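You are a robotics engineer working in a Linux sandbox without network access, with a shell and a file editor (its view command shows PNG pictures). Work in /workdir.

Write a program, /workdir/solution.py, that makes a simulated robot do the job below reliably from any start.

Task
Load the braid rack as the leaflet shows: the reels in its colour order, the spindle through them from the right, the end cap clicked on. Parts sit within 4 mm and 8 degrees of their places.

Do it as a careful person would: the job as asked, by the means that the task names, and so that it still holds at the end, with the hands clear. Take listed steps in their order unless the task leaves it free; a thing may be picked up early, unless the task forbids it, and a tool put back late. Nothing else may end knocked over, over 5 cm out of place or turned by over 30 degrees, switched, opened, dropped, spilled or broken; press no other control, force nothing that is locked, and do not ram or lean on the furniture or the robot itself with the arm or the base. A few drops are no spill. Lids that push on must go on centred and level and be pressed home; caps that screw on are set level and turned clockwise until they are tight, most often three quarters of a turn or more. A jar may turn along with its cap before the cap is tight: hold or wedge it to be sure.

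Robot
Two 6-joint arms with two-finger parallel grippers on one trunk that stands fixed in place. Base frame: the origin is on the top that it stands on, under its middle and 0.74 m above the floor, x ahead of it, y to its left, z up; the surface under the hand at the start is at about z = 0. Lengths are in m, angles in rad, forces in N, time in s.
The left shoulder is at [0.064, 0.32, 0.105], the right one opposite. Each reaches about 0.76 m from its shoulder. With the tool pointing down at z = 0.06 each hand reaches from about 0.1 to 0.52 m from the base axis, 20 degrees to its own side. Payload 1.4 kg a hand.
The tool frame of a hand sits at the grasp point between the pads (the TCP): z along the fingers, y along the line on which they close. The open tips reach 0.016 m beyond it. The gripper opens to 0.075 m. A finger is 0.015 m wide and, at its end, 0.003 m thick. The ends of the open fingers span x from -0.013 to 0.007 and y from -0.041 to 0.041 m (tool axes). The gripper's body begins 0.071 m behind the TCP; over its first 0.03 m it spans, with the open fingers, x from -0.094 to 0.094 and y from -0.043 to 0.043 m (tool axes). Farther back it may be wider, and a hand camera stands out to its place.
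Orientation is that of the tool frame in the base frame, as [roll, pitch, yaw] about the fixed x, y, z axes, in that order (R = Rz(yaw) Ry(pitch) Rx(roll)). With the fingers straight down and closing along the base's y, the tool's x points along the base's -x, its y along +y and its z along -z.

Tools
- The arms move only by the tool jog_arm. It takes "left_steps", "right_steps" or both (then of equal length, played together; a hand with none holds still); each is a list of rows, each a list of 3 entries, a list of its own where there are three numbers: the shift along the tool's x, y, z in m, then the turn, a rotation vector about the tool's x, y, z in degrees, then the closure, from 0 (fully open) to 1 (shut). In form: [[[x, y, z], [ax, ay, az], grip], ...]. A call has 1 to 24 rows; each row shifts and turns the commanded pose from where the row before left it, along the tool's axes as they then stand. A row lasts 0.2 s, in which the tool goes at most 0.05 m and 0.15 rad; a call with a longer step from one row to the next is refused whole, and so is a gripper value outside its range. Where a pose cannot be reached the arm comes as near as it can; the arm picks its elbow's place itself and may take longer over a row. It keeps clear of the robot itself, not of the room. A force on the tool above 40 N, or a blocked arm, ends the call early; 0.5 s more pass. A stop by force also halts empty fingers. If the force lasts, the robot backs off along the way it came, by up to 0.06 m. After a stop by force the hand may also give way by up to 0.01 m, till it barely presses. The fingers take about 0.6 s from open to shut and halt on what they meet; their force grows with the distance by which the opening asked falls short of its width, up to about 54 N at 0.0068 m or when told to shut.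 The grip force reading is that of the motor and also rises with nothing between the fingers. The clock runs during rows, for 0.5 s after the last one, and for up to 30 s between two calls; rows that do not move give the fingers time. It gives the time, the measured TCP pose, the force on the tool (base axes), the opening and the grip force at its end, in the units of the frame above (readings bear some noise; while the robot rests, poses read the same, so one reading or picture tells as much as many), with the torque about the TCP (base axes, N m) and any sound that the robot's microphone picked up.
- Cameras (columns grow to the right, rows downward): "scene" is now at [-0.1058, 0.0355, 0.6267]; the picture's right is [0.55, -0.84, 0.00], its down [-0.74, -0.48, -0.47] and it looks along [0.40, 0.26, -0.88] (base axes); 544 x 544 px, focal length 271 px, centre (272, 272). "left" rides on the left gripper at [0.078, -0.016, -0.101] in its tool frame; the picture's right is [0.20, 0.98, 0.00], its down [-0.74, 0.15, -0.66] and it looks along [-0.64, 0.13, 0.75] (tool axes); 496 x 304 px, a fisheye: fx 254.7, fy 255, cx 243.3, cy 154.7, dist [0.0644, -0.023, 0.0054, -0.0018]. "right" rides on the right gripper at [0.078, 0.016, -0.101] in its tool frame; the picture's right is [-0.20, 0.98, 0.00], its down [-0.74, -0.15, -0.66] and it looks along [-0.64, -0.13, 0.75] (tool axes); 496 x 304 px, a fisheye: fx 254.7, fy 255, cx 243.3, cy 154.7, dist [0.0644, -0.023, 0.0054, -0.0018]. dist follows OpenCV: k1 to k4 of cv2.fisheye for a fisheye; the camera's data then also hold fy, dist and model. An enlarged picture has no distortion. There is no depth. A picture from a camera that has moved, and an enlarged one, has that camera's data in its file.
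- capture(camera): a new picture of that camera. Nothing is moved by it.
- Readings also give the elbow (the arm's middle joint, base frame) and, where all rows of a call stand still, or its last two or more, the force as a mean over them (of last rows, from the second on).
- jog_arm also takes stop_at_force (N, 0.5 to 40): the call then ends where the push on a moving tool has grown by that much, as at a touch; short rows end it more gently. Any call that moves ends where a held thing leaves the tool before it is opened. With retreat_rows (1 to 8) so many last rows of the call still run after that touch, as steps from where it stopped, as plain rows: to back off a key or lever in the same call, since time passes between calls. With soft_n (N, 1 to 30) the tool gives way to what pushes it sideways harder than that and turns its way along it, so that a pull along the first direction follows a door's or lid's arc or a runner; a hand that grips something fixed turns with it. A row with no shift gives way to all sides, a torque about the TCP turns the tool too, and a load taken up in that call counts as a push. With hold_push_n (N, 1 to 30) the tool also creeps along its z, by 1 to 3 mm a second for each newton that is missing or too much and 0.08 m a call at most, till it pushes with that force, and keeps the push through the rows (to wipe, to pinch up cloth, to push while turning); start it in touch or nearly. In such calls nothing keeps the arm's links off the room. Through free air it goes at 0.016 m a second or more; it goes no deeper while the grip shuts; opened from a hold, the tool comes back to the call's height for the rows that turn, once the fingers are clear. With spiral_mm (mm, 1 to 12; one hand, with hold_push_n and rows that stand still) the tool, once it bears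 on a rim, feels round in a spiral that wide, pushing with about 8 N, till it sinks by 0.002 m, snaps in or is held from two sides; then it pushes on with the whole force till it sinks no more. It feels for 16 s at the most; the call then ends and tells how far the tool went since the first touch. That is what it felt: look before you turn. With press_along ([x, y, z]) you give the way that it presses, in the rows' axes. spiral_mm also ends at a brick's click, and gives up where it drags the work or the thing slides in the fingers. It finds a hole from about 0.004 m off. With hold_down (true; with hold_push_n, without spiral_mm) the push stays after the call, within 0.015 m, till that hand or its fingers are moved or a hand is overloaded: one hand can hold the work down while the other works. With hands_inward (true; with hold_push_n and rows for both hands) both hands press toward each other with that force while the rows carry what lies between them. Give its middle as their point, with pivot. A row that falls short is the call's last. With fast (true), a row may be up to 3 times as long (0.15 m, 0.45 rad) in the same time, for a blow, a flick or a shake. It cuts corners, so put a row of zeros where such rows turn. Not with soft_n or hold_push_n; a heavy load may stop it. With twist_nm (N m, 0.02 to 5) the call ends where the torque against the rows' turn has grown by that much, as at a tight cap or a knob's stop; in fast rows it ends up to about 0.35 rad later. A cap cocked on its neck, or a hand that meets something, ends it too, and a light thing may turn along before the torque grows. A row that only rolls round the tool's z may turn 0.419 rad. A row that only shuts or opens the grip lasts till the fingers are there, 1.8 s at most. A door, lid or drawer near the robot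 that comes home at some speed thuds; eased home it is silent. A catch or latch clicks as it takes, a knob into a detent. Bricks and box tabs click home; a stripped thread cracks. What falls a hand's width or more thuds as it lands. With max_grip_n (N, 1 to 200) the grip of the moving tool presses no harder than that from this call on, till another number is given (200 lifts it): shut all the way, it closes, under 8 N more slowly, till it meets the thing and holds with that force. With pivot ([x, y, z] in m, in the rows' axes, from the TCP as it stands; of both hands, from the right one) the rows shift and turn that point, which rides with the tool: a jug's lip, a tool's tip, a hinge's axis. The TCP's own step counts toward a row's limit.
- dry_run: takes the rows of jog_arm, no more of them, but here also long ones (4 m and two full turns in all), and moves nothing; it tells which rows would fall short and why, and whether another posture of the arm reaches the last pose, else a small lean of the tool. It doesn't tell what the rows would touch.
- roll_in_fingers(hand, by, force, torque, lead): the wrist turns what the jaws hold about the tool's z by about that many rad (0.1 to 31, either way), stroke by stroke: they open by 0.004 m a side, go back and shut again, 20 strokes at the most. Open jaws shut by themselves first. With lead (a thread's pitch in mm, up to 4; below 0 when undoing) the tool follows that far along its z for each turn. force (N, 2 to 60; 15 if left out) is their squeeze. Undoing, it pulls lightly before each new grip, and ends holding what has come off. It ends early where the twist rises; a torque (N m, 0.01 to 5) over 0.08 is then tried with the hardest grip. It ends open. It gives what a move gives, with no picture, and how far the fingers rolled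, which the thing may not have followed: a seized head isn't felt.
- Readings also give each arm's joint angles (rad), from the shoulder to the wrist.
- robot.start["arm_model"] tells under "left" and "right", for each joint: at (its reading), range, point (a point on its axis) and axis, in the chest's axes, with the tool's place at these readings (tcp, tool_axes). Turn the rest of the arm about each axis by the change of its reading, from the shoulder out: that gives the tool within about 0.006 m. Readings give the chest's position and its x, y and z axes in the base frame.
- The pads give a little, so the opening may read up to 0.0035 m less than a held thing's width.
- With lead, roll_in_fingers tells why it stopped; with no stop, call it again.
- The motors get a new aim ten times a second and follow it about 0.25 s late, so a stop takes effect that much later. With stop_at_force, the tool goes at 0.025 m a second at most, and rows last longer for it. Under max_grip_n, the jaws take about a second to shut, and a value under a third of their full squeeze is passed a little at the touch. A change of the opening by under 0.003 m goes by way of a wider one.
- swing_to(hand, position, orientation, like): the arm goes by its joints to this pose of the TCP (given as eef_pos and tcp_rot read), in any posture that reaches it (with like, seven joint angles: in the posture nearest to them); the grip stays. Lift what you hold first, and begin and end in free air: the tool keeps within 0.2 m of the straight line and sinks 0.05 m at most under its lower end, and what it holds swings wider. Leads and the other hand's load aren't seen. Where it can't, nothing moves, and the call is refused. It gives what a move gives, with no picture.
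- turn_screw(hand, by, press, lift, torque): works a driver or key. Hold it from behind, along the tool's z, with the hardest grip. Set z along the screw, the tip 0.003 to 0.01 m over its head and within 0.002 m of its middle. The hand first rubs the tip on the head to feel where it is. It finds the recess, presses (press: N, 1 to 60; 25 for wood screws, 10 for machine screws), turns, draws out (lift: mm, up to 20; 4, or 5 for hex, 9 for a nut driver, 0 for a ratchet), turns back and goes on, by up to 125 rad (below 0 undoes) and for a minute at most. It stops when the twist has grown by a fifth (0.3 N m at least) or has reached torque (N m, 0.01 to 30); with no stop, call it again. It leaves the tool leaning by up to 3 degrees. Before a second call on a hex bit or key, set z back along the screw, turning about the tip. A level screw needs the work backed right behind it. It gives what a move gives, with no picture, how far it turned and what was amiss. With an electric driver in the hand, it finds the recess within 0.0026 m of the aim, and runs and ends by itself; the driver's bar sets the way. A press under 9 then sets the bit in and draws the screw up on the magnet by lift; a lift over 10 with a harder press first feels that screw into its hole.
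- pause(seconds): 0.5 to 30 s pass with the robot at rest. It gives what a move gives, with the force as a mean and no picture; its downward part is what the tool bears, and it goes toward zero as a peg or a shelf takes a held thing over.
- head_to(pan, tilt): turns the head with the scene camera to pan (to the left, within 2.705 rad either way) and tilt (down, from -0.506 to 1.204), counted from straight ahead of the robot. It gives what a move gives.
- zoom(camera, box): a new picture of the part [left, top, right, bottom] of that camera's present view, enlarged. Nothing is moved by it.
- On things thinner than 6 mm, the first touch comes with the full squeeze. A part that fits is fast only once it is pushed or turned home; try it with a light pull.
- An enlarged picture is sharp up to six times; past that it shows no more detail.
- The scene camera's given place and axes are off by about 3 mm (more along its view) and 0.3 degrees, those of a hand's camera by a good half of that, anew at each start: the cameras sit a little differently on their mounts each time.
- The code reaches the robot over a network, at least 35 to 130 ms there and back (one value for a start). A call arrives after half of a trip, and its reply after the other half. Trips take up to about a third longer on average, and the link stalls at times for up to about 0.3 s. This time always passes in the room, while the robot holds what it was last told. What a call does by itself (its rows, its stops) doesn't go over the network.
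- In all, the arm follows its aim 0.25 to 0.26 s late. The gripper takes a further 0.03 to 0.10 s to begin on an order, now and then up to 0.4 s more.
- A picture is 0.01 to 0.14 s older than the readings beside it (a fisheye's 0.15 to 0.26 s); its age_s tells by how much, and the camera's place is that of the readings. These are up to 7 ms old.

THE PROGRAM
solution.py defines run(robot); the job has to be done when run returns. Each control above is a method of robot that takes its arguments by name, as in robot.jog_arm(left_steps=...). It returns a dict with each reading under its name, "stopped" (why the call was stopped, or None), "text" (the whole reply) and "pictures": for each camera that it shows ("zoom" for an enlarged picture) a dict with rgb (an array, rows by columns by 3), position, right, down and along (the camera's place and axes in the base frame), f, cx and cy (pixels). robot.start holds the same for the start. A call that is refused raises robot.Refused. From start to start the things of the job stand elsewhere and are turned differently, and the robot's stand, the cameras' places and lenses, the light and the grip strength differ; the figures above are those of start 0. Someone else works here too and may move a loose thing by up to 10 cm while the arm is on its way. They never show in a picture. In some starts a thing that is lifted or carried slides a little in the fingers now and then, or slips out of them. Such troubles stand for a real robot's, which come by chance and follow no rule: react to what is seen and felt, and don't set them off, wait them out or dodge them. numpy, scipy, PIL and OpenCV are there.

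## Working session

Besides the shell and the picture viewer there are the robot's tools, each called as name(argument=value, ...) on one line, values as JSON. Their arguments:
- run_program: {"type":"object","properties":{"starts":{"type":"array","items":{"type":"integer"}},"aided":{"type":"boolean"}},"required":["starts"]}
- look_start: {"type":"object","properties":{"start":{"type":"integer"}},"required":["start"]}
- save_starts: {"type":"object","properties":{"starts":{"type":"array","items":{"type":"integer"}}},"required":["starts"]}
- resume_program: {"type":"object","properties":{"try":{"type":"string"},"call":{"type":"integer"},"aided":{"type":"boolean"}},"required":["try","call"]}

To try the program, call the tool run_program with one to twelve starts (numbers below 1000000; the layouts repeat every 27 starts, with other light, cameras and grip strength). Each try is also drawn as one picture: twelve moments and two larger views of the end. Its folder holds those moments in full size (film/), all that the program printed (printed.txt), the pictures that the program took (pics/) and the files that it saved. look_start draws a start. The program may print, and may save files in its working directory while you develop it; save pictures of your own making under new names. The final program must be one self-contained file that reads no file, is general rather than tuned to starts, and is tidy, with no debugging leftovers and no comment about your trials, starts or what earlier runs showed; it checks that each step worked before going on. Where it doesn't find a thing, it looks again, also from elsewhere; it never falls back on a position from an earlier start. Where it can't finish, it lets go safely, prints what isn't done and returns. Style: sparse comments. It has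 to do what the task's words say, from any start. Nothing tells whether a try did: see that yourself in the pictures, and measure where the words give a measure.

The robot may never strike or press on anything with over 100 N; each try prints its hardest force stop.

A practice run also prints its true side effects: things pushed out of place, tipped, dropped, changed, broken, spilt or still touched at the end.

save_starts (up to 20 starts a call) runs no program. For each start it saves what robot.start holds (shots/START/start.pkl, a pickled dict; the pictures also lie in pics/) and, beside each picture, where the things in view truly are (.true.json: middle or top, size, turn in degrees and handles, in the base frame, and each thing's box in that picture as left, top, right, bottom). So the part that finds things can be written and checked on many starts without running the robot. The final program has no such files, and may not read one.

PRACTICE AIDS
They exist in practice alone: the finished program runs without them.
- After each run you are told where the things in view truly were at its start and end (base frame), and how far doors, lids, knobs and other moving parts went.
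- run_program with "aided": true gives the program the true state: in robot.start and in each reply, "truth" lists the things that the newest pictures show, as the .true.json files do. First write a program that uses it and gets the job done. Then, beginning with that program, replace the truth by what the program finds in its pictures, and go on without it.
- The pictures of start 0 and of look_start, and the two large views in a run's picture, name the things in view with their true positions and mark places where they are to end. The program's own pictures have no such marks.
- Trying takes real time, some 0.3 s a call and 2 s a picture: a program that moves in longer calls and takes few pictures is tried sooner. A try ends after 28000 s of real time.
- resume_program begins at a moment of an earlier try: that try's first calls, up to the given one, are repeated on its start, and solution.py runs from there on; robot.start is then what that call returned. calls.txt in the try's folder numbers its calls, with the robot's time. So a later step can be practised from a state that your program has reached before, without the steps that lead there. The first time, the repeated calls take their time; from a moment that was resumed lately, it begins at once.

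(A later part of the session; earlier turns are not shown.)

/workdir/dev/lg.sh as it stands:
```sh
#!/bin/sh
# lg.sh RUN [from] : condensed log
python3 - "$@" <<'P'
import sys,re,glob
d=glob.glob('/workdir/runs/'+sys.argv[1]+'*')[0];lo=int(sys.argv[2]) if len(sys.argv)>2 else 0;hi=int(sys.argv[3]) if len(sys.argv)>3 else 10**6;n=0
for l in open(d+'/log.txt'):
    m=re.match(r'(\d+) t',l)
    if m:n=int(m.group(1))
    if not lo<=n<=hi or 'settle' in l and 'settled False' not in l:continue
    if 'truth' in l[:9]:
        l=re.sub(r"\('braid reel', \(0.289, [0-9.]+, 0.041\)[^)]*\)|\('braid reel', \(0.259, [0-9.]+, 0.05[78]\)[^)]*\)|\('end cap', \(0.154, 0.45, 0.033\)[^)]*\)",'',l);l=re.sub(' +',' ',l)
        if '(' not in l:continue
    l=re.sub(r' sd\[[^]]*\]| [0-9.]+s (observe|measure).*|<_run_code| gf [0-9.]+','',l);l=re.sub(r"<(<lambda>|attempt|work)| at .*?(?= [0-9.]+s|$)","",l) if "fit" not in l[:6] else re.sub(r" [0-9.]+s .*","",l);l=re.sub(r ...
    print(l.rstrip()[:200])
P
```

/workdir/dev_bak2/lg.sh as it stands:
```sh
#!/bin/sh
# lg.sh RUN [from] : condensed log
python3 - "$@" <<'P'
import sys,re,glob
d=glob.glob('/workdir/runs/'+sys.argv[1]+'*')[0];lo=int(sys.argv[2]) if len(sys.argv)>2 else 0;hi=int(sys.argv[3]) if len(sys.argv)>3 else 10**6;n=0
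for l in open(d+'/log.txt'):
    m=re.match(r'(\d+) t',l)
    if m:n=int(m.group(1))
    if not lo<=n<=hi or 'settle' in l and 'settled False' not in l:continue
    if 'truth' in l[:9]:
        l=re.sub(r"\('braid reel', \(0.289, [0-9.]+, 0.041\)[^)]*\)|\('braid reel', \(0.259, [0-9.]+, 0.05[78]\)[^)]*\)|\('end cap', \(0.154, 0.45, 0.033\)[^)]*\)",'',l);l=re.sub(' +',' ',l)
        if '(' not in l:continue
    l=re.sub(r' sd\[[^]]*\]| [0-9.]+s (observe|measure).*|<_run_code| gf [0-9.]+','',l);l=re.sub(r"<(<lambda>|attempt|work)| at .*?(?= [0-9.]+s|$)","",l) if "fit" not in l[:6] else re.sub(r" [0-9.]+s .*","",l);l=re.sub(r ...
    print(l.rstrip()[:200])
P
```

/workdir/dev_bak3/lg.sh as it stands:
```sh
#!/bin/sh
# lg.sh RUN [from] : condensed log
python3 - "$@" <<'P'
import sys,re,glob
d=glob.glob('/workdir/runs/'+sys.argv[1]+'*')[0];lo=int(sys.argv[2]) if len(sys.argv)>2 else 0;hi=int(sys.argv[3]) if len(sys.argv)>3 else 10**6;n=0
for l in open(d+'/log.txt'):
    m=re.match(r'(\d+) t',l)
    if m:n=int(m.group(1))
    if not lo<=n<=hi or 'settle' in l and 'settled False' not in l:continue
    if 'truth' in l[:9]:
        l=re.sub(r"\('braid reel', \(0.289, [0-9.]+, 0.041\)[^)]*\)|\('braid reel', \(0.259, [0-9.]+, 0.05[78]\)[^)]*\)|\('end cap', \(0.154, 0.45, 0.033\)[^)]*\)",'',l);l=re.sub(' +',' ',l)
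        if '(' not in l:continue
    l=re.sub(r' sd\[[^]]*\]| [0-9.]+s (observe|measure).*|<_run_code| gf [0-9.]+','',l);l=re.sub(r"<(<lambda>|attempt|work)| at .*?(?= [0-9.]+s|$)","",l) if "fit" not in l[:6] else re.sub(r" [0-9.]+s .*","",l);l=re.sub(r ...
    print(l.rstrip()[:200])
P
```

```bash
cd /workdir/dev; tail -12 p9_debug.py | cut -c1-100; sed -i 's/^    print(l.rstrip()\[:200\])/    out.append(l.rstrip()[:160])/; s/;n=0$/;n=0;out=[];pat=sys.argv[4] if len(sys.argv)>4 else "."/' lg.sh; sed -i 's/^P$/out=[l for l in out if re.search(pat,l)];print("\\n".join(out[:55]));len(out)>55 and print("...",len(out))\nP/' lg.sh; ./lg.sh 029_start108 47 49; grep -c TROUBLE ../runs/029_start108/log.txt; cat ../runs/029_start108/printed.txt | head -5
```

```text
        say(f'  HOLD {name} {between(g[1, :3], self.grip[1, :3]) / DEG:.1f}deg', (apply(g, PAD) - ap
Job.check_hold = check_hold
def checkpoint(job, name):
    st = dict(job={k: v for k, v in job.__dict__.items() if k not in ('robot', 'left', 'right', 'sce
    st['scene'] = job.scene.__dict__
    pickle.dump(st, open(f'ck_{name}.pkl', 'wb')); say('##### checkpoint', name, 'call', job.robot.n
def restore(robot, f):
    st = pickle.load(open(f, 'rb')); job = Job.__new__(Job); job.robot = robot; job.__dict__.update(
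    job.scene = View.__new__(View); job.scene.__dict__.update(st['scene'])
    for side, d in st['arms'].items():
        a = Arm.__new__(Arm); a.__dict__.update(d); a.robot = robot; setattr(job, side, a)
    return job
47 t130.2 l travel<go_over<fetch<load_reel tcp[266.1 298.9 133.7] lag[-1.9 2. 0.5][0.9 -0.1 0.7] F[0.9 -1.4 -0.6] gap 52.6
  fit038 reel call48 share 0.68 sup 55 chi 7 d[0.3 -0.6 -7.7 -16.5 -0. 0.2] at [266.7 307.1 120.4] ax[-1.7 -18.3]
  fit039 rack call48 share 0.81 sup 178 chi 0 d[-2.4 0.5 -1. -0. 0.5 0.2] at [261.9 252.5 11.3] ax[0.3 -0.2]
  HOLD red 16.7deg [-0.1 -0.9 5.3]
49 t134.2 l let_go tcp[267.4 298.4 134.6] lag[-1.7 1.9 0.6][0.7 -0.1 0.5] F[0.3 -0.4 -0.3] gap 52.6
0
```

```bash
cd /workdir; cat dev/build.sh; wc -l dev/*.py; cat dev/p5_job.py
```

```text
#!/bin/sh
cd /workdir/dev && cat p1_geom.py p2_vision.py p3_arm.py p4_find.py p5_job.py "$@" > ../solution.py && python3 -m py_compile ../solution.py && wc -l ../solution.py
    58 dev/base0.py
    85 dev/base1.py
    15 dev/cal1.py
    23 dev/cal2.py
    21 dev/cal3.py
    26 dev/cal4.py
    19 dev/e1.py
    23 dev/e2.py
    29 dev/e3.py
    19 dev/e4.py
    58 dev/e5.py
    24 dev/fr1.py
    12 dev/geo_cb.py
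    12 dev/geo_f.py
    42 dev/geo_f2.py
    39 dev/geo_parts.py
    40 dev/geo_rack.py
    17 dev/geo_s.py
   268 dev/p1_geom.py
   157 dev/p2_vision.py
   247 dev/p3_arm.py
    78 dev/p4_find.py
   615 dev/p5_job.py
    97 dev/p9_debug.py
    14 dev/pts.py
    11 dev/t_k.py
    34 dev/t_plan.py
    16 dev/t_reach.py
    10 dev/t_reach2.py
    17 dev/t_sc.py
    21 dev/t_v.py
    50 dev/util.py
    17 dev/x1.py
    10 dev/x10.py
     7 dev/x11.py
    32 dev/x12.py
    16 dev/x13.py
    38 dev/x2.py
    25 dev/x3.py
    16 dev/x4.py
    27 dev/x5.py
    24 dev/x6.py
    26 dev/x7.py
    23 dev/x8.py
    22 dev/x9.py
  2480 total


# ---------------------------------------------------------------- the parts and how they are held

TIP, MOUTH = EY * SPINDLE_HALF, -EY * CAP_HALF
FLIP = frame(R=rot(EZ * np.pi))
SPARE = 22 * MM


def grip_on(tilt, place=0.0, height=0.0):
    """The tool in a part's frame: jaws across its axis, camera on its -y side, fingers leaning toward +y."""
    R = np.c_[-EY, -EX, -EZ] @ rot(-tilt * DEG * EY)
    return frame(EY * place + EZ * height - R @ PAD, R)


def makeshifts(place):
    """Grips, each with a cost, that serve to take up a part that lies badly and set it down again."""
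    return [(10 + 0.02 * abs(tilt) + 0.1 * abs(y) + 0.1 * z, side @ grip_on(tilt, (side[1, 1] * place + y) * MM, z * MM))
            for side in (np.eye(4), FLIP) for tilt in (-48, -42, -30, -15, 0, 15, 30, 42, 48)
            for y in (-4, 0, 4) for z in (0, 3)]


def hand_points(arm, width):
    """Points on the camera's case and on the fingers, as they hold a thing this wide and open round it."""
    edge = np.array([(7, 2, -64), (6.7, 0, 16), (-5.9, 0, 16), (-42.5, 1.3, -28), (-94, 2, -62)]) * MM
    edge = np.vstack([np.linspace(a, b, 16) for a, b in zip(edge, edge[1:])]) + EY * (width / 2 - 1 * MM)
    back = np.linspace((7, 3, 16), (7, 23, -50), 8) * MM + EY * (width + SPARE) / 2
    finger = np.vstack([edge, edge + EY * (SPARE / 2 + 3 * MM), back])
    case = np.array(list(itertools.product((-21, 0, 21), (-21, 0, 21), (2, -23)))) * MM
    return np.vstack([finger, finger * (1, -1, 1), apply(arm.mount, case)])


def best_of(options, *reckonings):
    """The cheapest of (cost, choice) pairs; the reckonings add to a cost and are made only where that matters."""
    best = np.inf, None
    for cost, choice in sorted(options, key=lambda option: option[0]):
        for reckon in reckonings:
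            cost += reckon(*choice) if cost < best[0] else 0
        best = (cost, choice) if cost < best[0] else best
    return best


# patch: what it shows from above; heights, yaws, tilts: how it may lie, first of all and else; doubt: of such a guess;
# least: the share of its edges that must show where it is expected; width, force, grips, makeshifts: how it is held.
Kind = collections.namedtuple('Kind', 'shape patch heights yaws tilts doubt least width force grips makeshifts',
                              defaults=[None] * 5)
KINDS = dict.fromkeys(COLOURS, Kind(
    REEL, (0.04, 0.04), (0.029, 0.013, 0.047, 0.066, 0.085), range(0, 180, 30), (0, 30, -30, 60, -60, 90),
    ((10, 10, 8), (2, 0.1, 12)), 0.55, 2 * REEL_RADIUS, 30,
    [(0.3 * abs(y) + 0.03 * abs(tilt - 10), grip_on(tilt, y * MM)) for tilt in range(-3, 28, 3) for y in range(-4, 3)],
    makeshifts(0)))
KINDS['cap'] = Kind(
    CAP, (0.024, 0.024), (0.019, 0.046, 0.08), range(0, 360, 30), (0, 45, -45, 90, -90),
    (8, (2, 0.1, 12)), 0.4, 24 * MM, 200, [(0, grip_on(-10, 2 * MM, 3.5 * MM))], makeshifts(0))
KINDS['spindle'] = Kind(
    SPINDLE, (0.008, 0.19), (0.022, 0.008, 0.045), (0, 180), (0, 7, -7),
    ((4, 14, 6), (2, 0.1, 2)), 0.3, 24 * MM, 200,
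    [(0.5 * z, grip_on(28, 10 * MM - SPINDLE_HALF, z * MM)) for z in (0, 2)], makeshifts(12 - SPINDLE_HALF / MM))
KINDS['rack'] = Kind(RACK, (0.09, 0.18), (0.025,), (0,), (0,), (7, (0.2, 0.2, 3)))


def stances(name, spot, yaw, eye, tumbled):
    """The poses in which a part may lie that shows, from the eye, at a spot, and the doubt of each."""
    kind, count = KINDS[name], None if tumbled else 1
    places = [spot + (eye - spot) * (h - kind.heights[0]) / (eye - spot)[2] for h in kind.heights[:count]]
    turns = [rot(EZ * (yaw + a * DEG)) @ rot(EX * tilt * DEG)
             for tilt in kind.tilts[:count] for a in list(kind.yaws)[:1 if abs(tilt) == 90 else None]]
    middle = frame({'rack': -EZ * kind.heights[0], 'spindle': -EY * KNOB_LENGTH / 2}.get(name, 0))
    shift, (tilt, roll, turn) = kind.doubt
    return [frame(p, R) @ middle for p in places for R in turns], spread(shift, (turn if tumbled else tilt, roll, turn))


# ---------------------------------------------------------------- looking

LOOKOUTS = {'left': ((0.03, 0.2), (0.03, 0.32), (-0.07, 0.2), (-0.05, 0.36), (0.04, 0.08), (-0.07, 0.05),
                     (0.03, -0.05), (-0.05, -0.08)),
            'right': ((-0.05, -0.3), (0, -0.4), (0.05, -0.25), (-0.05, -0.15))}
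STATIONS = {'left': ((-0.03, 0.115, 0), (0.03, 0.115, 20), (-0.08, 0.115, 10), (0, 0.125, 10)),
            'right': ((-0.11, 0.12, 25), (-0.19, 0.1, 25), (-0.15, 0.11, 15), (-0.22, 0.1, 35))}


class Bench:
    """What is known of the things on the board, and the ways to find it out."""

    def __init__(self, robot):
        self.robot = robot
        self.left, self.right = Arm(robot, 'left'), Arm(robot, 'right')
        self.scene = View(robot.start['pictures']['scene'])
        self.parts, self.board, self.order = {}, {}, []

    @property
    def rack(self):
        return self.parts['rack']

    def on_rack(self, y, z):
        return self.rack @ frame((0, y, z))

    def corners(self, *names):
        return np.vstack([apply(self.parts[n], KINDS[n].shape.corners()) for n in names])

    def screen(self, view, name):
        """Tells a view what may hide this part in it, and where its camera is now thought to be."""
        view.screens = [(KINDS[n].shape, T, 0.5 * MM) for n, T in self.parts.items() if n != name]
        for arm in (self.left, self.right):
            if view.source == arm.side:
                view.pose = arm.camera
            view.screens.append((hand_shape(arm.gap), arm.tool, (1.5 if view.source == arm.side else 3) * MM))
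        return view

    def look_over(self, points, border=4):
        return zoom(self.robot, 'scene', self.scene.pixel(points), border, self.scene.rgb.shape)

    def see_rack(self, arm, view):
        return arm.observe(self.screen(view, 'rack'), RACK, lambda _: self.rack, 0.35)

    def see_landmarks(self, arm):
        """Corrects an arm by the reel that lies best in its view."""
        eye = arm.camera
        aside = {n: between(unit(T[:3, 3] - eye[:3, 3]), unit(eye[:3, 2] - 0.7 * EZ))
                 for n, T in self.parts.items() if n in COLOURS}
        if aside and min(aside.values()) < 0.35:
            name = min(aside, key=aside.get)
            view = self.screen(arm.look(self.corners(name), 50), name).shrunk(0.6)
            arm.observe(view, REEL, lambda _: self.parts[name], 0.65, spread(2, 1.5))

    def see_held(self, arm, name, fresh=False):
        """Learns from one picture how a held part sits and where the hand is; tells which of the two showed."""
        self.parts[name] = arm.part
        view = self.screen(arm.look(self.corners(name, 'rack'), 8), name)
        for doubt, least in ((spread(1, (1, 0.1, 1)), 0.6), (spread((2, 4, 4), (8, 0.1, 2)), 0.45))[fresh:]:
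            arm.carry(arm.part, doubt)
            held = arm.observe(view, KINDS[name].shape, arm.part_by, least)
            if held:
                break
        self.parts[name] = arm.part
        placed = self.see_rack(arm, view)
        self.parts[name] = arm.part
        return held, placed

    def see_from_head(self, arm, name):
        """Corrects a held part's height, which the hand's camera tells least well."""
        view = self.look_over(self.corners(name, 'rack'))
        fit = search(RACK, self.screen(view, 'rack'), [self.rack], spread((3, 3, 1), 0.3), 4, 2, 2)
        if fit.share > 0.5:
            view.pose = self.rack @ inv(fit.pose) @ view.pose
            arm.carry(arm.part, spread((0.3, 0.5, 2.5), (0.7, 0.1, 0.2)))
            arm.observe(self.screen(view, name), KINDS[name].shape, arm.part_by, 0.4)

    def measure(self, name, view, guesses, doubt, least=0.55):
        """Seeks a part near the guesses in a view and notes its pose; tells whether it was there."""
        shape, view = KINDS[name].shape, self.screen(view, name)
        if np.trace(doubt[:3, :3]) > (8 * MM) ** 2:
            coarse = view.shrunk(np.linalg.norm(guesses[0][:3, 3] - view.pose[:3, 3]) / view.f / (0.45 * MM))
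            fit = search(shape, coarse, guesses, doubt, min(600 // len(guesses), 24), 10 + len(guesses) // 6)
            guesses, doubt = [fit.pose], spread(2, (1, 0.1, 2))
        fit = search(shape, view, guesses, doubt)
        if fit.share < least or fit.support < 30:
            return False
        if name in COLOURS:
            uv = view.outline(REEL, fit.pose)[1]
            tint = tints(sample(view.smooth, (uv[None] + uv.mean(0)) / 2)) - self.board[view.source]
            if likeness(tint, name).mean() < 0.25:
                return False
        self.parts[name] = fit.pose
        return True

    def overview(self, arm, level):
        """The tints, against the board's, that a camera shows on the cells of a level, and which cells it shows."""
        camera, eye = (arm.side, arm.camera[:3, 3]) if arm else ('scene', self.scene.pose[:3, 3])
        rgb = np.asarray(self.robot.capture(camera=camera)['pictures'][camera]['rgb'])

        def cells(height):
            X = TABLE + EZ * (level + height)
            uv = (arm or self.scene).pixel(X)
            seen = ((uv > 0) & (uv < rgb.shape[1::-1])).all(-1) & (unit(eye - X)[..., 2] > 0.62)
            if arm:
                seen[seen] = ~hand_shape(arm.gap).hides(*(apply(inv(arm.tool), P) for P in (eye, X[seen])), 4 * MM)
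            if 'rack' in self.parts:
                seen &= apply(inv(self.rack), X)[..., 0] < 0.13
            return tints(sample(rgb, uv)), seen
        tint, seen = cells(0)
        self.board[camera] = board_tint(tint[seen])
        return camera, eye, cells

    def seek(self, names, arm=None, tumbled=False):
        """Looks for parts with a hand's camera or the head's: by colour first, then by shape in a close view."""
        level = self.rack[2, 3] if 'rack' in self.parts else 0.01
        camera, eye, cells = self.overview(arm, level)
        for name in [n for n in names if n not in self.parts]:
            kind = KINDS[name]
            tint, seen = cells(kind.heights[0])
            for place, yaw in spots(likeness(tint - self.board[camera], name) * seen, *kind.patch):
                guesses, doubt = stances(name, place + EZ * (level + kind.heights[0]), yaw, eye, tumbled)
                points = np.vstack([apply(T, kind.shape.corners()) for T in guesses])
                if self.measure(name, arm.look(points, 15) if arm else self.look_over(points, 6), guesses, doubt):
                    break
        return all(n in self.parts for n in names)

    def survey(self, arm, names, tumbled=False):
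        """Finds parts from the head or from where the hand is, else from above the board, stretch by stretch."""
        arm.grip = 0.0
        if self.seek(names, None, tumbled) or self.seek(names, arm, tumbled):
            return True
        for k, (x, y) in enumerate(LOOKOUTS[arm.side]):
            arm.travel(self.rack @ frame((x, y, 0.115)) @ grip_on(0))
            self.see_landmarks(arm)
            if self.seek(names, arm, tumbled) or k % 3 == 1 and self.seek(names, None, tumbled):
                return True
        return False

    def glances(self):
        """Turns the head about, for as long as the caller asks for another view."""
        pan, tilt = self.robot.start['head pan, tilt']
        yield
        for turn, nod in ((0.5, 0), (-0.5, 0), (0, -0.3), (0, 0)):
            self.robot.head_to(pan=pan + turn, tilt=tilt + nod)
            self.scene = View(self.robot.capture(camera='scene')['pictures']['scene'])
            yield

    def find_rack(self):
        if not any(self.seek(['rack']) for _ in self.glances()):
            raise Trouble('the rack was not found')

    def check_rack(self):
        old = self.parts.pop('rack')
        if self.seek(['rack']) and np.linalg.norm(offset(old, self.rack)[:3]) > 6 * MM:
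            raise Trouble('the rack has moved')
        self.parts['rack'] = old

    def read_leaflet(self):
        for _ in self.glances():
            places = printed_places(tints(self.scene.smooth) - self.board['scene'])
            for uv in sorted(places, key=lambda p: np.linalg.norm(p - self.scene.pixel(self.rack[:3, 3]))):
                view = zoom(self.robot, 'scene', uv[None], 0.18 * self.scene.size, self.scene.rgb.shape)
                rows = colour_rows(tints(view.smooth) - self.board['scene'])
                if rows and all(row == rows[0] for row in rows):
                    self.order = rows[0]
                    return
        raise Trouble('the leaflet could not be read')

    def calibrate(self, arm):
        """Shows a hand's camera the rack from two places, and its own fingers."""
        sightings = 0
        for y, z, tilt in STATIONS[arm.side]:
            arm.travel(self.on_rack(y, z) @ grip_on(tilt))
            sightings += self.see_rack(arm, arm.look(self.corners('rack')))
            if sightings == 2:
                hand = hand_shape(arm.gap)
                arm.observe(arm.look(apply(arm.tool, hand.creases[:, :3])), hand, arm.tool_by)
                self.overview(arm, self.rack[2, 3])
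                return
        raise Trouble('the %s hand does not see the rack' % arm.side)


# ---------------------------------------------------------------- handling

class Handler(Bench):
    """Takes parts up, carries them, pushes them along and sets them down."""

    def __init__(self, robot):
        super().__init__(robot)
        self.grip, self.failures = None, 0

    def room(self, name, points):
        return min(KINDS[n].shape.distance(apply(inv(T), points)) for n, T in self.parts.items() if n != name)

    def crowding(self, arm, name, pose, grip):
        """The cost of the hand's want of room, if it held a part by this grip at this pose."""
        P = apply(pose @ grip, hand_points(arm, KINDS[name].width))
        floor = min(self.rack[2, 3], KINDS[name].shape.heights(pose).min())
        room = min(P[:, 2].min() - floor, self.room(name, P)) / MM
        return max(4 - room, 0) + max(-room, 0)
< truncated lines 322-355 >
...       return max(top + 0.012, self.rack[2, 3] + 0.09) - low

    def rise(self, arm, name=None):
        height = self.clearance(arm, arm.tool, name)
        if height > 5 * MM:
            arm.move(raised(arm.tool, height))

    def go_over(self, arm, tool, name=None, least=0.0):
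        self.rise(arm, name)
        arm.travel(raised(tool, max(self.clearance(arm, tool, name), least)))

    def park(self, arm):
        goal = self.on_rack(0.25 if arm is self.left else -0.48, 0.115) @ grip_on(0)
        if np.linalg.norm(offset(arm.tool, goal)[:3]) > 0.04:
            self.rise(arm)
            arm.travel(goal)

    def release(self, arm, name=None):
        if arm.grip == 1:
            arm.set_grip(arm.gap + SPARE)
        self.rise(arm, name)

    def bring(self, arm, pose, within):
        goal = arm.tool_for(pose)
        arm.move(goal, 0.015)
        arm.settle(goal, within, apply(inv(goal), pose[:3, 3]))

    def slide(self, arm, name, pose, way, stride=5 * MM, steer=0.0):
        """Pushes a part along a way toward a pose, in short steps, till it is blocked; tells how far it fell short."""
        usual = np.clip(arm.lag(way), 1 * MM, 3 * MM)
        for step in range(40):
            short = way @ (pose[:3, 3] - arm.part[:3, 3])
            if short < 1.5 * MM or arm.lag(way) > usual + 7 * MM or -way @ arm.force > BLOCKED:
                break
            x = offset(arm.tool, arm.tool_for(shifted(pose, -short * way)))
            x[:3] *= max(0, 1 - 0.7 * MM / np.linalg.norm(x[:3]))
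            arm.play([shifted(nudged(arm.command, steer * x), way * min(short + 1 * MM, stride))], 0.006)
            if steer and step % 3 == 1:
                self.check_hold(arm, name)
        if arm.lag(way) > usual + 3 * MM:
            arm.play([shifted(arm.command, way * (usual + 2 * MM - arm.lag(way)))])
        return short

    def draw_out(self, arm, name):
        """Draws a held spindle out of the rack's holes, or the cap off its tip, if it is there."""
        end, mouth, way = (TIP, RACK_HALF, -1) if name == 'spindle' else (MOUTH, RACK_HALF + 15 * MM, 1)
        x, y, z = apply(inv(self.on_rack(0, HOLE_HEIGHT)) @ arm.part, end)
        depth = mouth + 8 * MM - way * y
        if name not in COLOURS and np.hypot(x, z) < 7 * MM and depth > 0:
            way = way * self.rack[:3, 1]
            if self.slide(arm, name, shifted(arm.part, depth * way), way, 8 * MM) > 6 * MM:
                raise Trouble('it is stuck')

    def pick(self, arm, name, turn, grip):
        kind = KINDS[name]
        arm.grip = 1 - (kind.width + SPARE) / OPEN
        self.go_over(arm, self.parts[name] @ turn @ grip, name, 0.05)
        for height, doubt in ((0.025, spread((8, 8, 6), (3, 0.1, 4))), (0, spread(2, (1, 0.1, 1.5)))):
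            if not self.measure(name, arm.look(self.corners(name), 25), [self.parts[name]], doubt, kind.least):
                raise Trouble('it is not where it was')
            goal = self.parts[name] @ turn @ grip
            goal = shifted(goal, height * unit(EZ - goal[:3, 1] * goal[2, 1]))
            arm.move(goal, stop_at_force=18)
            arm.settle(goal, 1.5 * MM, PAD)
        arm.set_grip(0, max_grip_n=kind.force)
        self.parts[name], self.grip = self.parts[name] @ turn, grip
        arm.carry(self.parts[name], spread(2, 2))
        if abs(arm.gap - kind.width) > 4 * MM:
            arm.set_grip(kind.width + SPARE)
            raise Trouble('the grip missed it')
        self.draw_out(arm, name)

    def check_hold(self, arm, name, fresh=False):
        """Looks whether the part still sits in the fingers as it should; the bar is lowered after failures."""
        held, placed = self.see_held(arm, name, fresh)
        if not (held and arm.holds):
            raise Trouble('it does not show in the hand')
        grip = inv(arm.part) @ arm.tool
        if max(between(grip[1, :3], self.grip[1, :3]) / (7 * DEG),
               np.linalg.norm(apply(grip, PAD) - apply(self.grip, PAD)) / (5.5 * MM)) > 1 + 0.2 * self.failures:
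            raise Trouble('it has shifted in the fingers')
        if fresh and not placed:
            self.check_rack()

    def fetch(self, arm, name, goal, over):
        """Takes a part up by a grip that suits its goal and carries it over a pose."""
        turn, grip, suits = self.plan(arm, name, goal)
        self.pick(arm, name, turn, grip)
        if not suits:
            raise Trouble('it lies badly')
        self.go_over(arm, arm.tool_for(over), name)
        self.check_hold(arm, name, True)

    def put_down(self, arm, name):
        """Lays a held part on the board, turned so that it can be gripped well."""
        self.draw_out(arm, name)
        self.rise(arm, name)
        self.see_held(arm, name, True)
        kind, grip = KINDS[name], inv(arm.part) @ arm.tool
        usual, sides = min(kind.grips, key=lambda g: g[0])[1], (np.eye(4), FLIP)[:1 + (name in COLOURS)]
        pose, = best_of([(abs(yaw) / 100, (self.depot(name, yaw),)) for yaw in range(-180, 180, 15)],
                        lambda T: self.crowding(arm, name, T, grip) + self.strain(arm, T @ grip),
                        lambda T: max(15 - self.room(name, apply(T, kind.shape.creases[:, :3])) / MM, 0),
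                        lambda T: min(self.strain(arm, T @ side @ usual) for side in sides))[1]
        self.go_over(arm, arm.tool_for(pose), name)
        self.see_held(arm, name)
        self.bring(arm, raised(pose, 0.02), 2 * MM)
        self.slide(arm, name, raised(pose, -6 * MM), -EZ, 3 * MM)
        self.parts[name] = arm.part

    def let_go(self, arm, name):
        """Empties a hand safely and lifts it clear."""
        arm.play([arm.command])
        if arm.holds and not arm.clicked:
            self.put_down(arm, name)
        self.release(arm, name)


# ---------------------------------------------------------------- the job

AIMS = np.array([(0, 0, 0), (0, 0, 0), (0, 0, 2), (0, 0, -2), (2, 0, 0), (-2, 0, 0)]) * MM


class Job(Handler):
    def __init__(self, robot):
        super().__init__(robot)
        self.in_hand = None
        self.undone = [*COLOURS, 'spindle', 'cap']

    def sits_at(self, name, pose, within):
        """Whether a part was last seen this near a pose; a reel may lie either way round."""
        T = self.parts[name]
        cosine = T[:3, 1] @ pose[:3, 1]
        return (np.linalg.norm(T[:3, 3] - pose[:3, 3]) < within
                and (abs(cosine) if name in COLOURS else cosine) > np.cos(8 * DEG))

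    def confirm(self, arm, name, pose, within):
        """Lets go of a part and looks whether it stays at its place."""
        self.parts[name] = pose
        self.release(arm, name)
        view = arm.look(self.corners(name, 'rack'), 8)
        self.see_rack(arm, view)
        if not (self.measure(name, view, [pose], spread(2, (3, 0.1, 3)), KINDS[name].least)
                and self.sits_at(name, pose, within)):
            raise Trouble('it is not seen in its place')

    def load_reel(self, arm, colour):
        pocket = self.order.index(colour)
        seat = self.on_rack((2 - pocket) * POCKET_PITCH, SEAT_HEIGHT)
        if self.sits_at(colour, seat, 6 * MM):
            return
        aside, middle = (along(seat, y * MM) for y in {0: (-4, 0.5), 4: (2, -0.5)}.get(pocket, (-2, 0)))
        self.fetch(arm, colour, seat, aside)
        self.bring(arm, raised(aside, 0.055), 1.5 * MM)
        self.check_hold(arm, colour)
        if self.slide(arm, colour, raised(aside, 0.02), -EZ, 8 * MM, 0.5) > 6 * MM:
            raise Trouble('something is in its way')
        for y in (0, 0, 2, -2):
            self.bring(arm, raised(along(middle, y * MM), 0.0205), 0.8 * MM)
            self.check_hold(arm, colour)
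            if self.slide(arm, colour, raised(along(middle, y * MM), 0.5 * MM), -EZ, 3.5 * MM, 0.5) < 8 * MM:
                return self.confirm(arm, colour, seat, 6 * MM)
        raise Trouble('it does not go into its pocket')

    def approach(self, arm, name, touch, end):
        """Brings a held part's leading end, by sight, in line with where it would touch, and 5 mm short of that."""
        way = unit(touch[:3, :3] @ end)
        self.bring(arm, shifted(touch, -0.016 * way), 1.5 * MM)
        self.check_hold(arm, name)
        self.slide(arm, name, shifted(touch, -0.005 * way), way, 10 * MM, 0.5)
        for step in range(6):
            if step % 2 == 0:
                self.check_hold(arm, name)
                self.see_from_head(arm, name)
            miss = apply(touch, end) - apply(arm.part, end)
            miss -= way * (way @ miss)
            if np.linalg.norm(miss) > 0.9 * MM:
                arm.nudge(0.8 * miss, apply(inv(arm.tool) @ arm.part, end))
            elif step % 2 == 0:
                return

    def thread_spindle(self, arm, name):
        """Pushes the spindle through the rack as far as the fingers on its knob have room."""
        way, through = self.rack[:3, 1], self.on_rack(SPINDLE_HOME - 5 * MM, HOLE_HEIGHT)
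        if self.sits_at(name, through, 7 * MM):
            return
        entry, hole = self.on_rack(-RACK_HALF - SPINDLE_HALF, HOLE_HEIGHT), self.on_rack(-RACK_INSIDE, HOLE_HEIGHT)
        self.fetch(arm, name, through, along(entry, -0.02))
        for aim in AIMS:
            self.approach(arm, name, entry @ frame(aim), TIP)
            if self.slide(arm, name, along(entry, 0.01), way) < 4 * MM:
                break
        else:
            raise Trouble('it does not enter the rack')
        for aim in AIMS[1:]:
            lean = hole @ frame(R=rot(np.cross(EY, aim) / RACK_INSIDE / 1.5)) @ inv(hole)
            legs = ((lean @ along(through, -0.029), lean[:3, :3] @ way, 10 * MM, 0.5),
                    (along(through, -0.015), way, 4 * MM), (through, way, 7 * MM, 0.5))
            if all(self.slide(arm, name, *leg) < 4 * MM for leg in legs):
                return self.confirm(arm, name, through, 7 * MM)
            self.slide(arm, name, along(arm.part, -0.02), -way)
        raise Trouble('it does not go through')

    def back_up_spindle(self):
        """Sets the right hand's shut fingers behind the knob."""
        arm, stop = self.right, grip_on(36, -SPINDLE_HALF - 7 * MM, -3 * MM)
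        behind = self.on_rack(SPINDLE_HOME - 0.022, HOLE_HEIGHT)
        arm.set_grip(0)
        self.go_over(arm, behind @ stop)
        arm.carry(arm.tool @ inv(stop), spread(0, 0))
        for height in (0.025, 0):
            self.see_rack(arm, arm.look(self.corners('rack')))
            self.bring(arm, raised(behind, height), 1.5 * MM)

    def span(self):
        """How far the held cap is from the middle of the spindle that the right hand backs."""
        return self.rack[:3, 1] @ (self.left.part[:3, 3] - self.right.part[:3, 3])

    def squeeze(self):
        """Presses cap and spindle together, harder and harder till the cap clicks, then eases off."""
        axis, before = self.rack[:3, 1], self.span()
        aims = {arm: arm.per_newton(way, arm.part[:3, 3]) for arm, way in ((self.left, -axis), (self.right, axis))}

        def push(*forces):
            follow(self.robot.jog_arm(**{arm.side + '_steps': arm.rows([aim(f) for f in forces], 0.05)
                                         for arm, aim in aims.items()}), *aims)
        for force in (4, 8, 11, 14, 16, 18, 20, 22):
            push(force, force, force)
            if self.left.clicked or before - self.span() > 15 * MM:
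                break
        push(*np.linspace(force, 0, 7)[1:], 0)

    def fit_cap(self, arm, name):
        way, home = self.rack[:3, 1], self.on_rack(CAP_HOME, HOLE_HEIGHT - 0.4 * MM)
        touch, spindle = along(home, 13 * MM), self.on_rack(SPINDLE_HOME, HOLE_HEIGHT)
        if not arm.clicked:
            self.fetch(arm, name, home, along(touch, 0.016))
            self.back_up_spindle()
            for aim in AIMS:
                self.slide(self.right, 'spindle', along(spindle, 5 * MM), way)
                self.right.carry(spindle, spread(0, 0))
                self.parts['spindle'] = spindle
                self.approach(arm, name, touch @ frame(aim), MOUTH)
                self.slide(arm, name, along(home, 2 * MM), -way)
                self.right.take(arm.reply)
                if self.span() < SPINDLE_HALF + 5 * MM and not arm.clicked:
                    self.squeeze()
                if arm.clicked or self.slide(arm, name, along(touch, 0.008), way) > 4 * MM:
                    break
            self.right.play([shifted(self.right.command, -0.015 * way)], 0.01)
        if not arm.clicked:
            raise Trouble('it was not heard to click on')
        self.confirm(arm, name, home, 5 * MM)

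    def find_again(self, arm, name):
        """Looks for a part where it was last, then all over the board."""
        last = self.parts.pop(name, None)
        if last is not None:
            points = apply(last, KINDS[name].shape.corners())
            if self.measure(name, arm.look(points, 25), [last], spread(8, (6, 0.1, 6))):
                return
        if not self.survey(arm, [name], self.failures > 0):
            raise Trouble('it was not found')

    def attempt(self, arm, name, step):
        """Does a step with one part; after a failure the part is set down, sought anew and tried again."""
        self.in_hand = arm, name
        for self.failures in range(8):
            try:
                self.park(self.right if arm is self.left else self.left)
                if self.failures:
                    self.let_go(arm, name)
                if self.failures or name not in self.parts:
                    self.find_again(arm, name)
                step(arm, name)
                return self.undone.remove(name)
            except (Trouble, self.robot.Refused) as trouble:
                reason = trouble
        raise Trouble('%s: %s' % (name, reason))

    def work(self):
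        self.find_rack()
        self.read_leaflet()
        self.calibrate(self.right)
        self.park(self.right)
        self.calibrate(self.left)
        self.survey(self.left, [*COLOURS, 'cap'])
        for colour in self.order:
            self.attempt(self.left, colour, self.load_reel)
        self.attempt(self.right, 'spindle', self.thread_spindle)
        self.attempt(self.left, 'cap', self.fit_cap)

    def finish(self):
        """Leaves both hands empty and clear, whatever became of the job."""
        if self.in_hand is None:
            return
        arm, name = self.in_hand
        other = self.right if arm is self.left else self.left
        for step, *args in ((self.park, other), (self.let_go, arm, name), (self.release, arm, name), (self.park, arm)):
            with contextlib.suppress(Trouble, self.robot.Refused):
                step(*args)


def run(robot):
    job = Job(robot)
    try:
        job.work()
    except (Trouble, robot.Refused, np.linalg.LinAlgError) as trouble:
        print('Not done: %s (%s)' % (', '.join(n + ' reel' if n in COLOURS else n for n in job.undone), trouble))
    job.finish()
```

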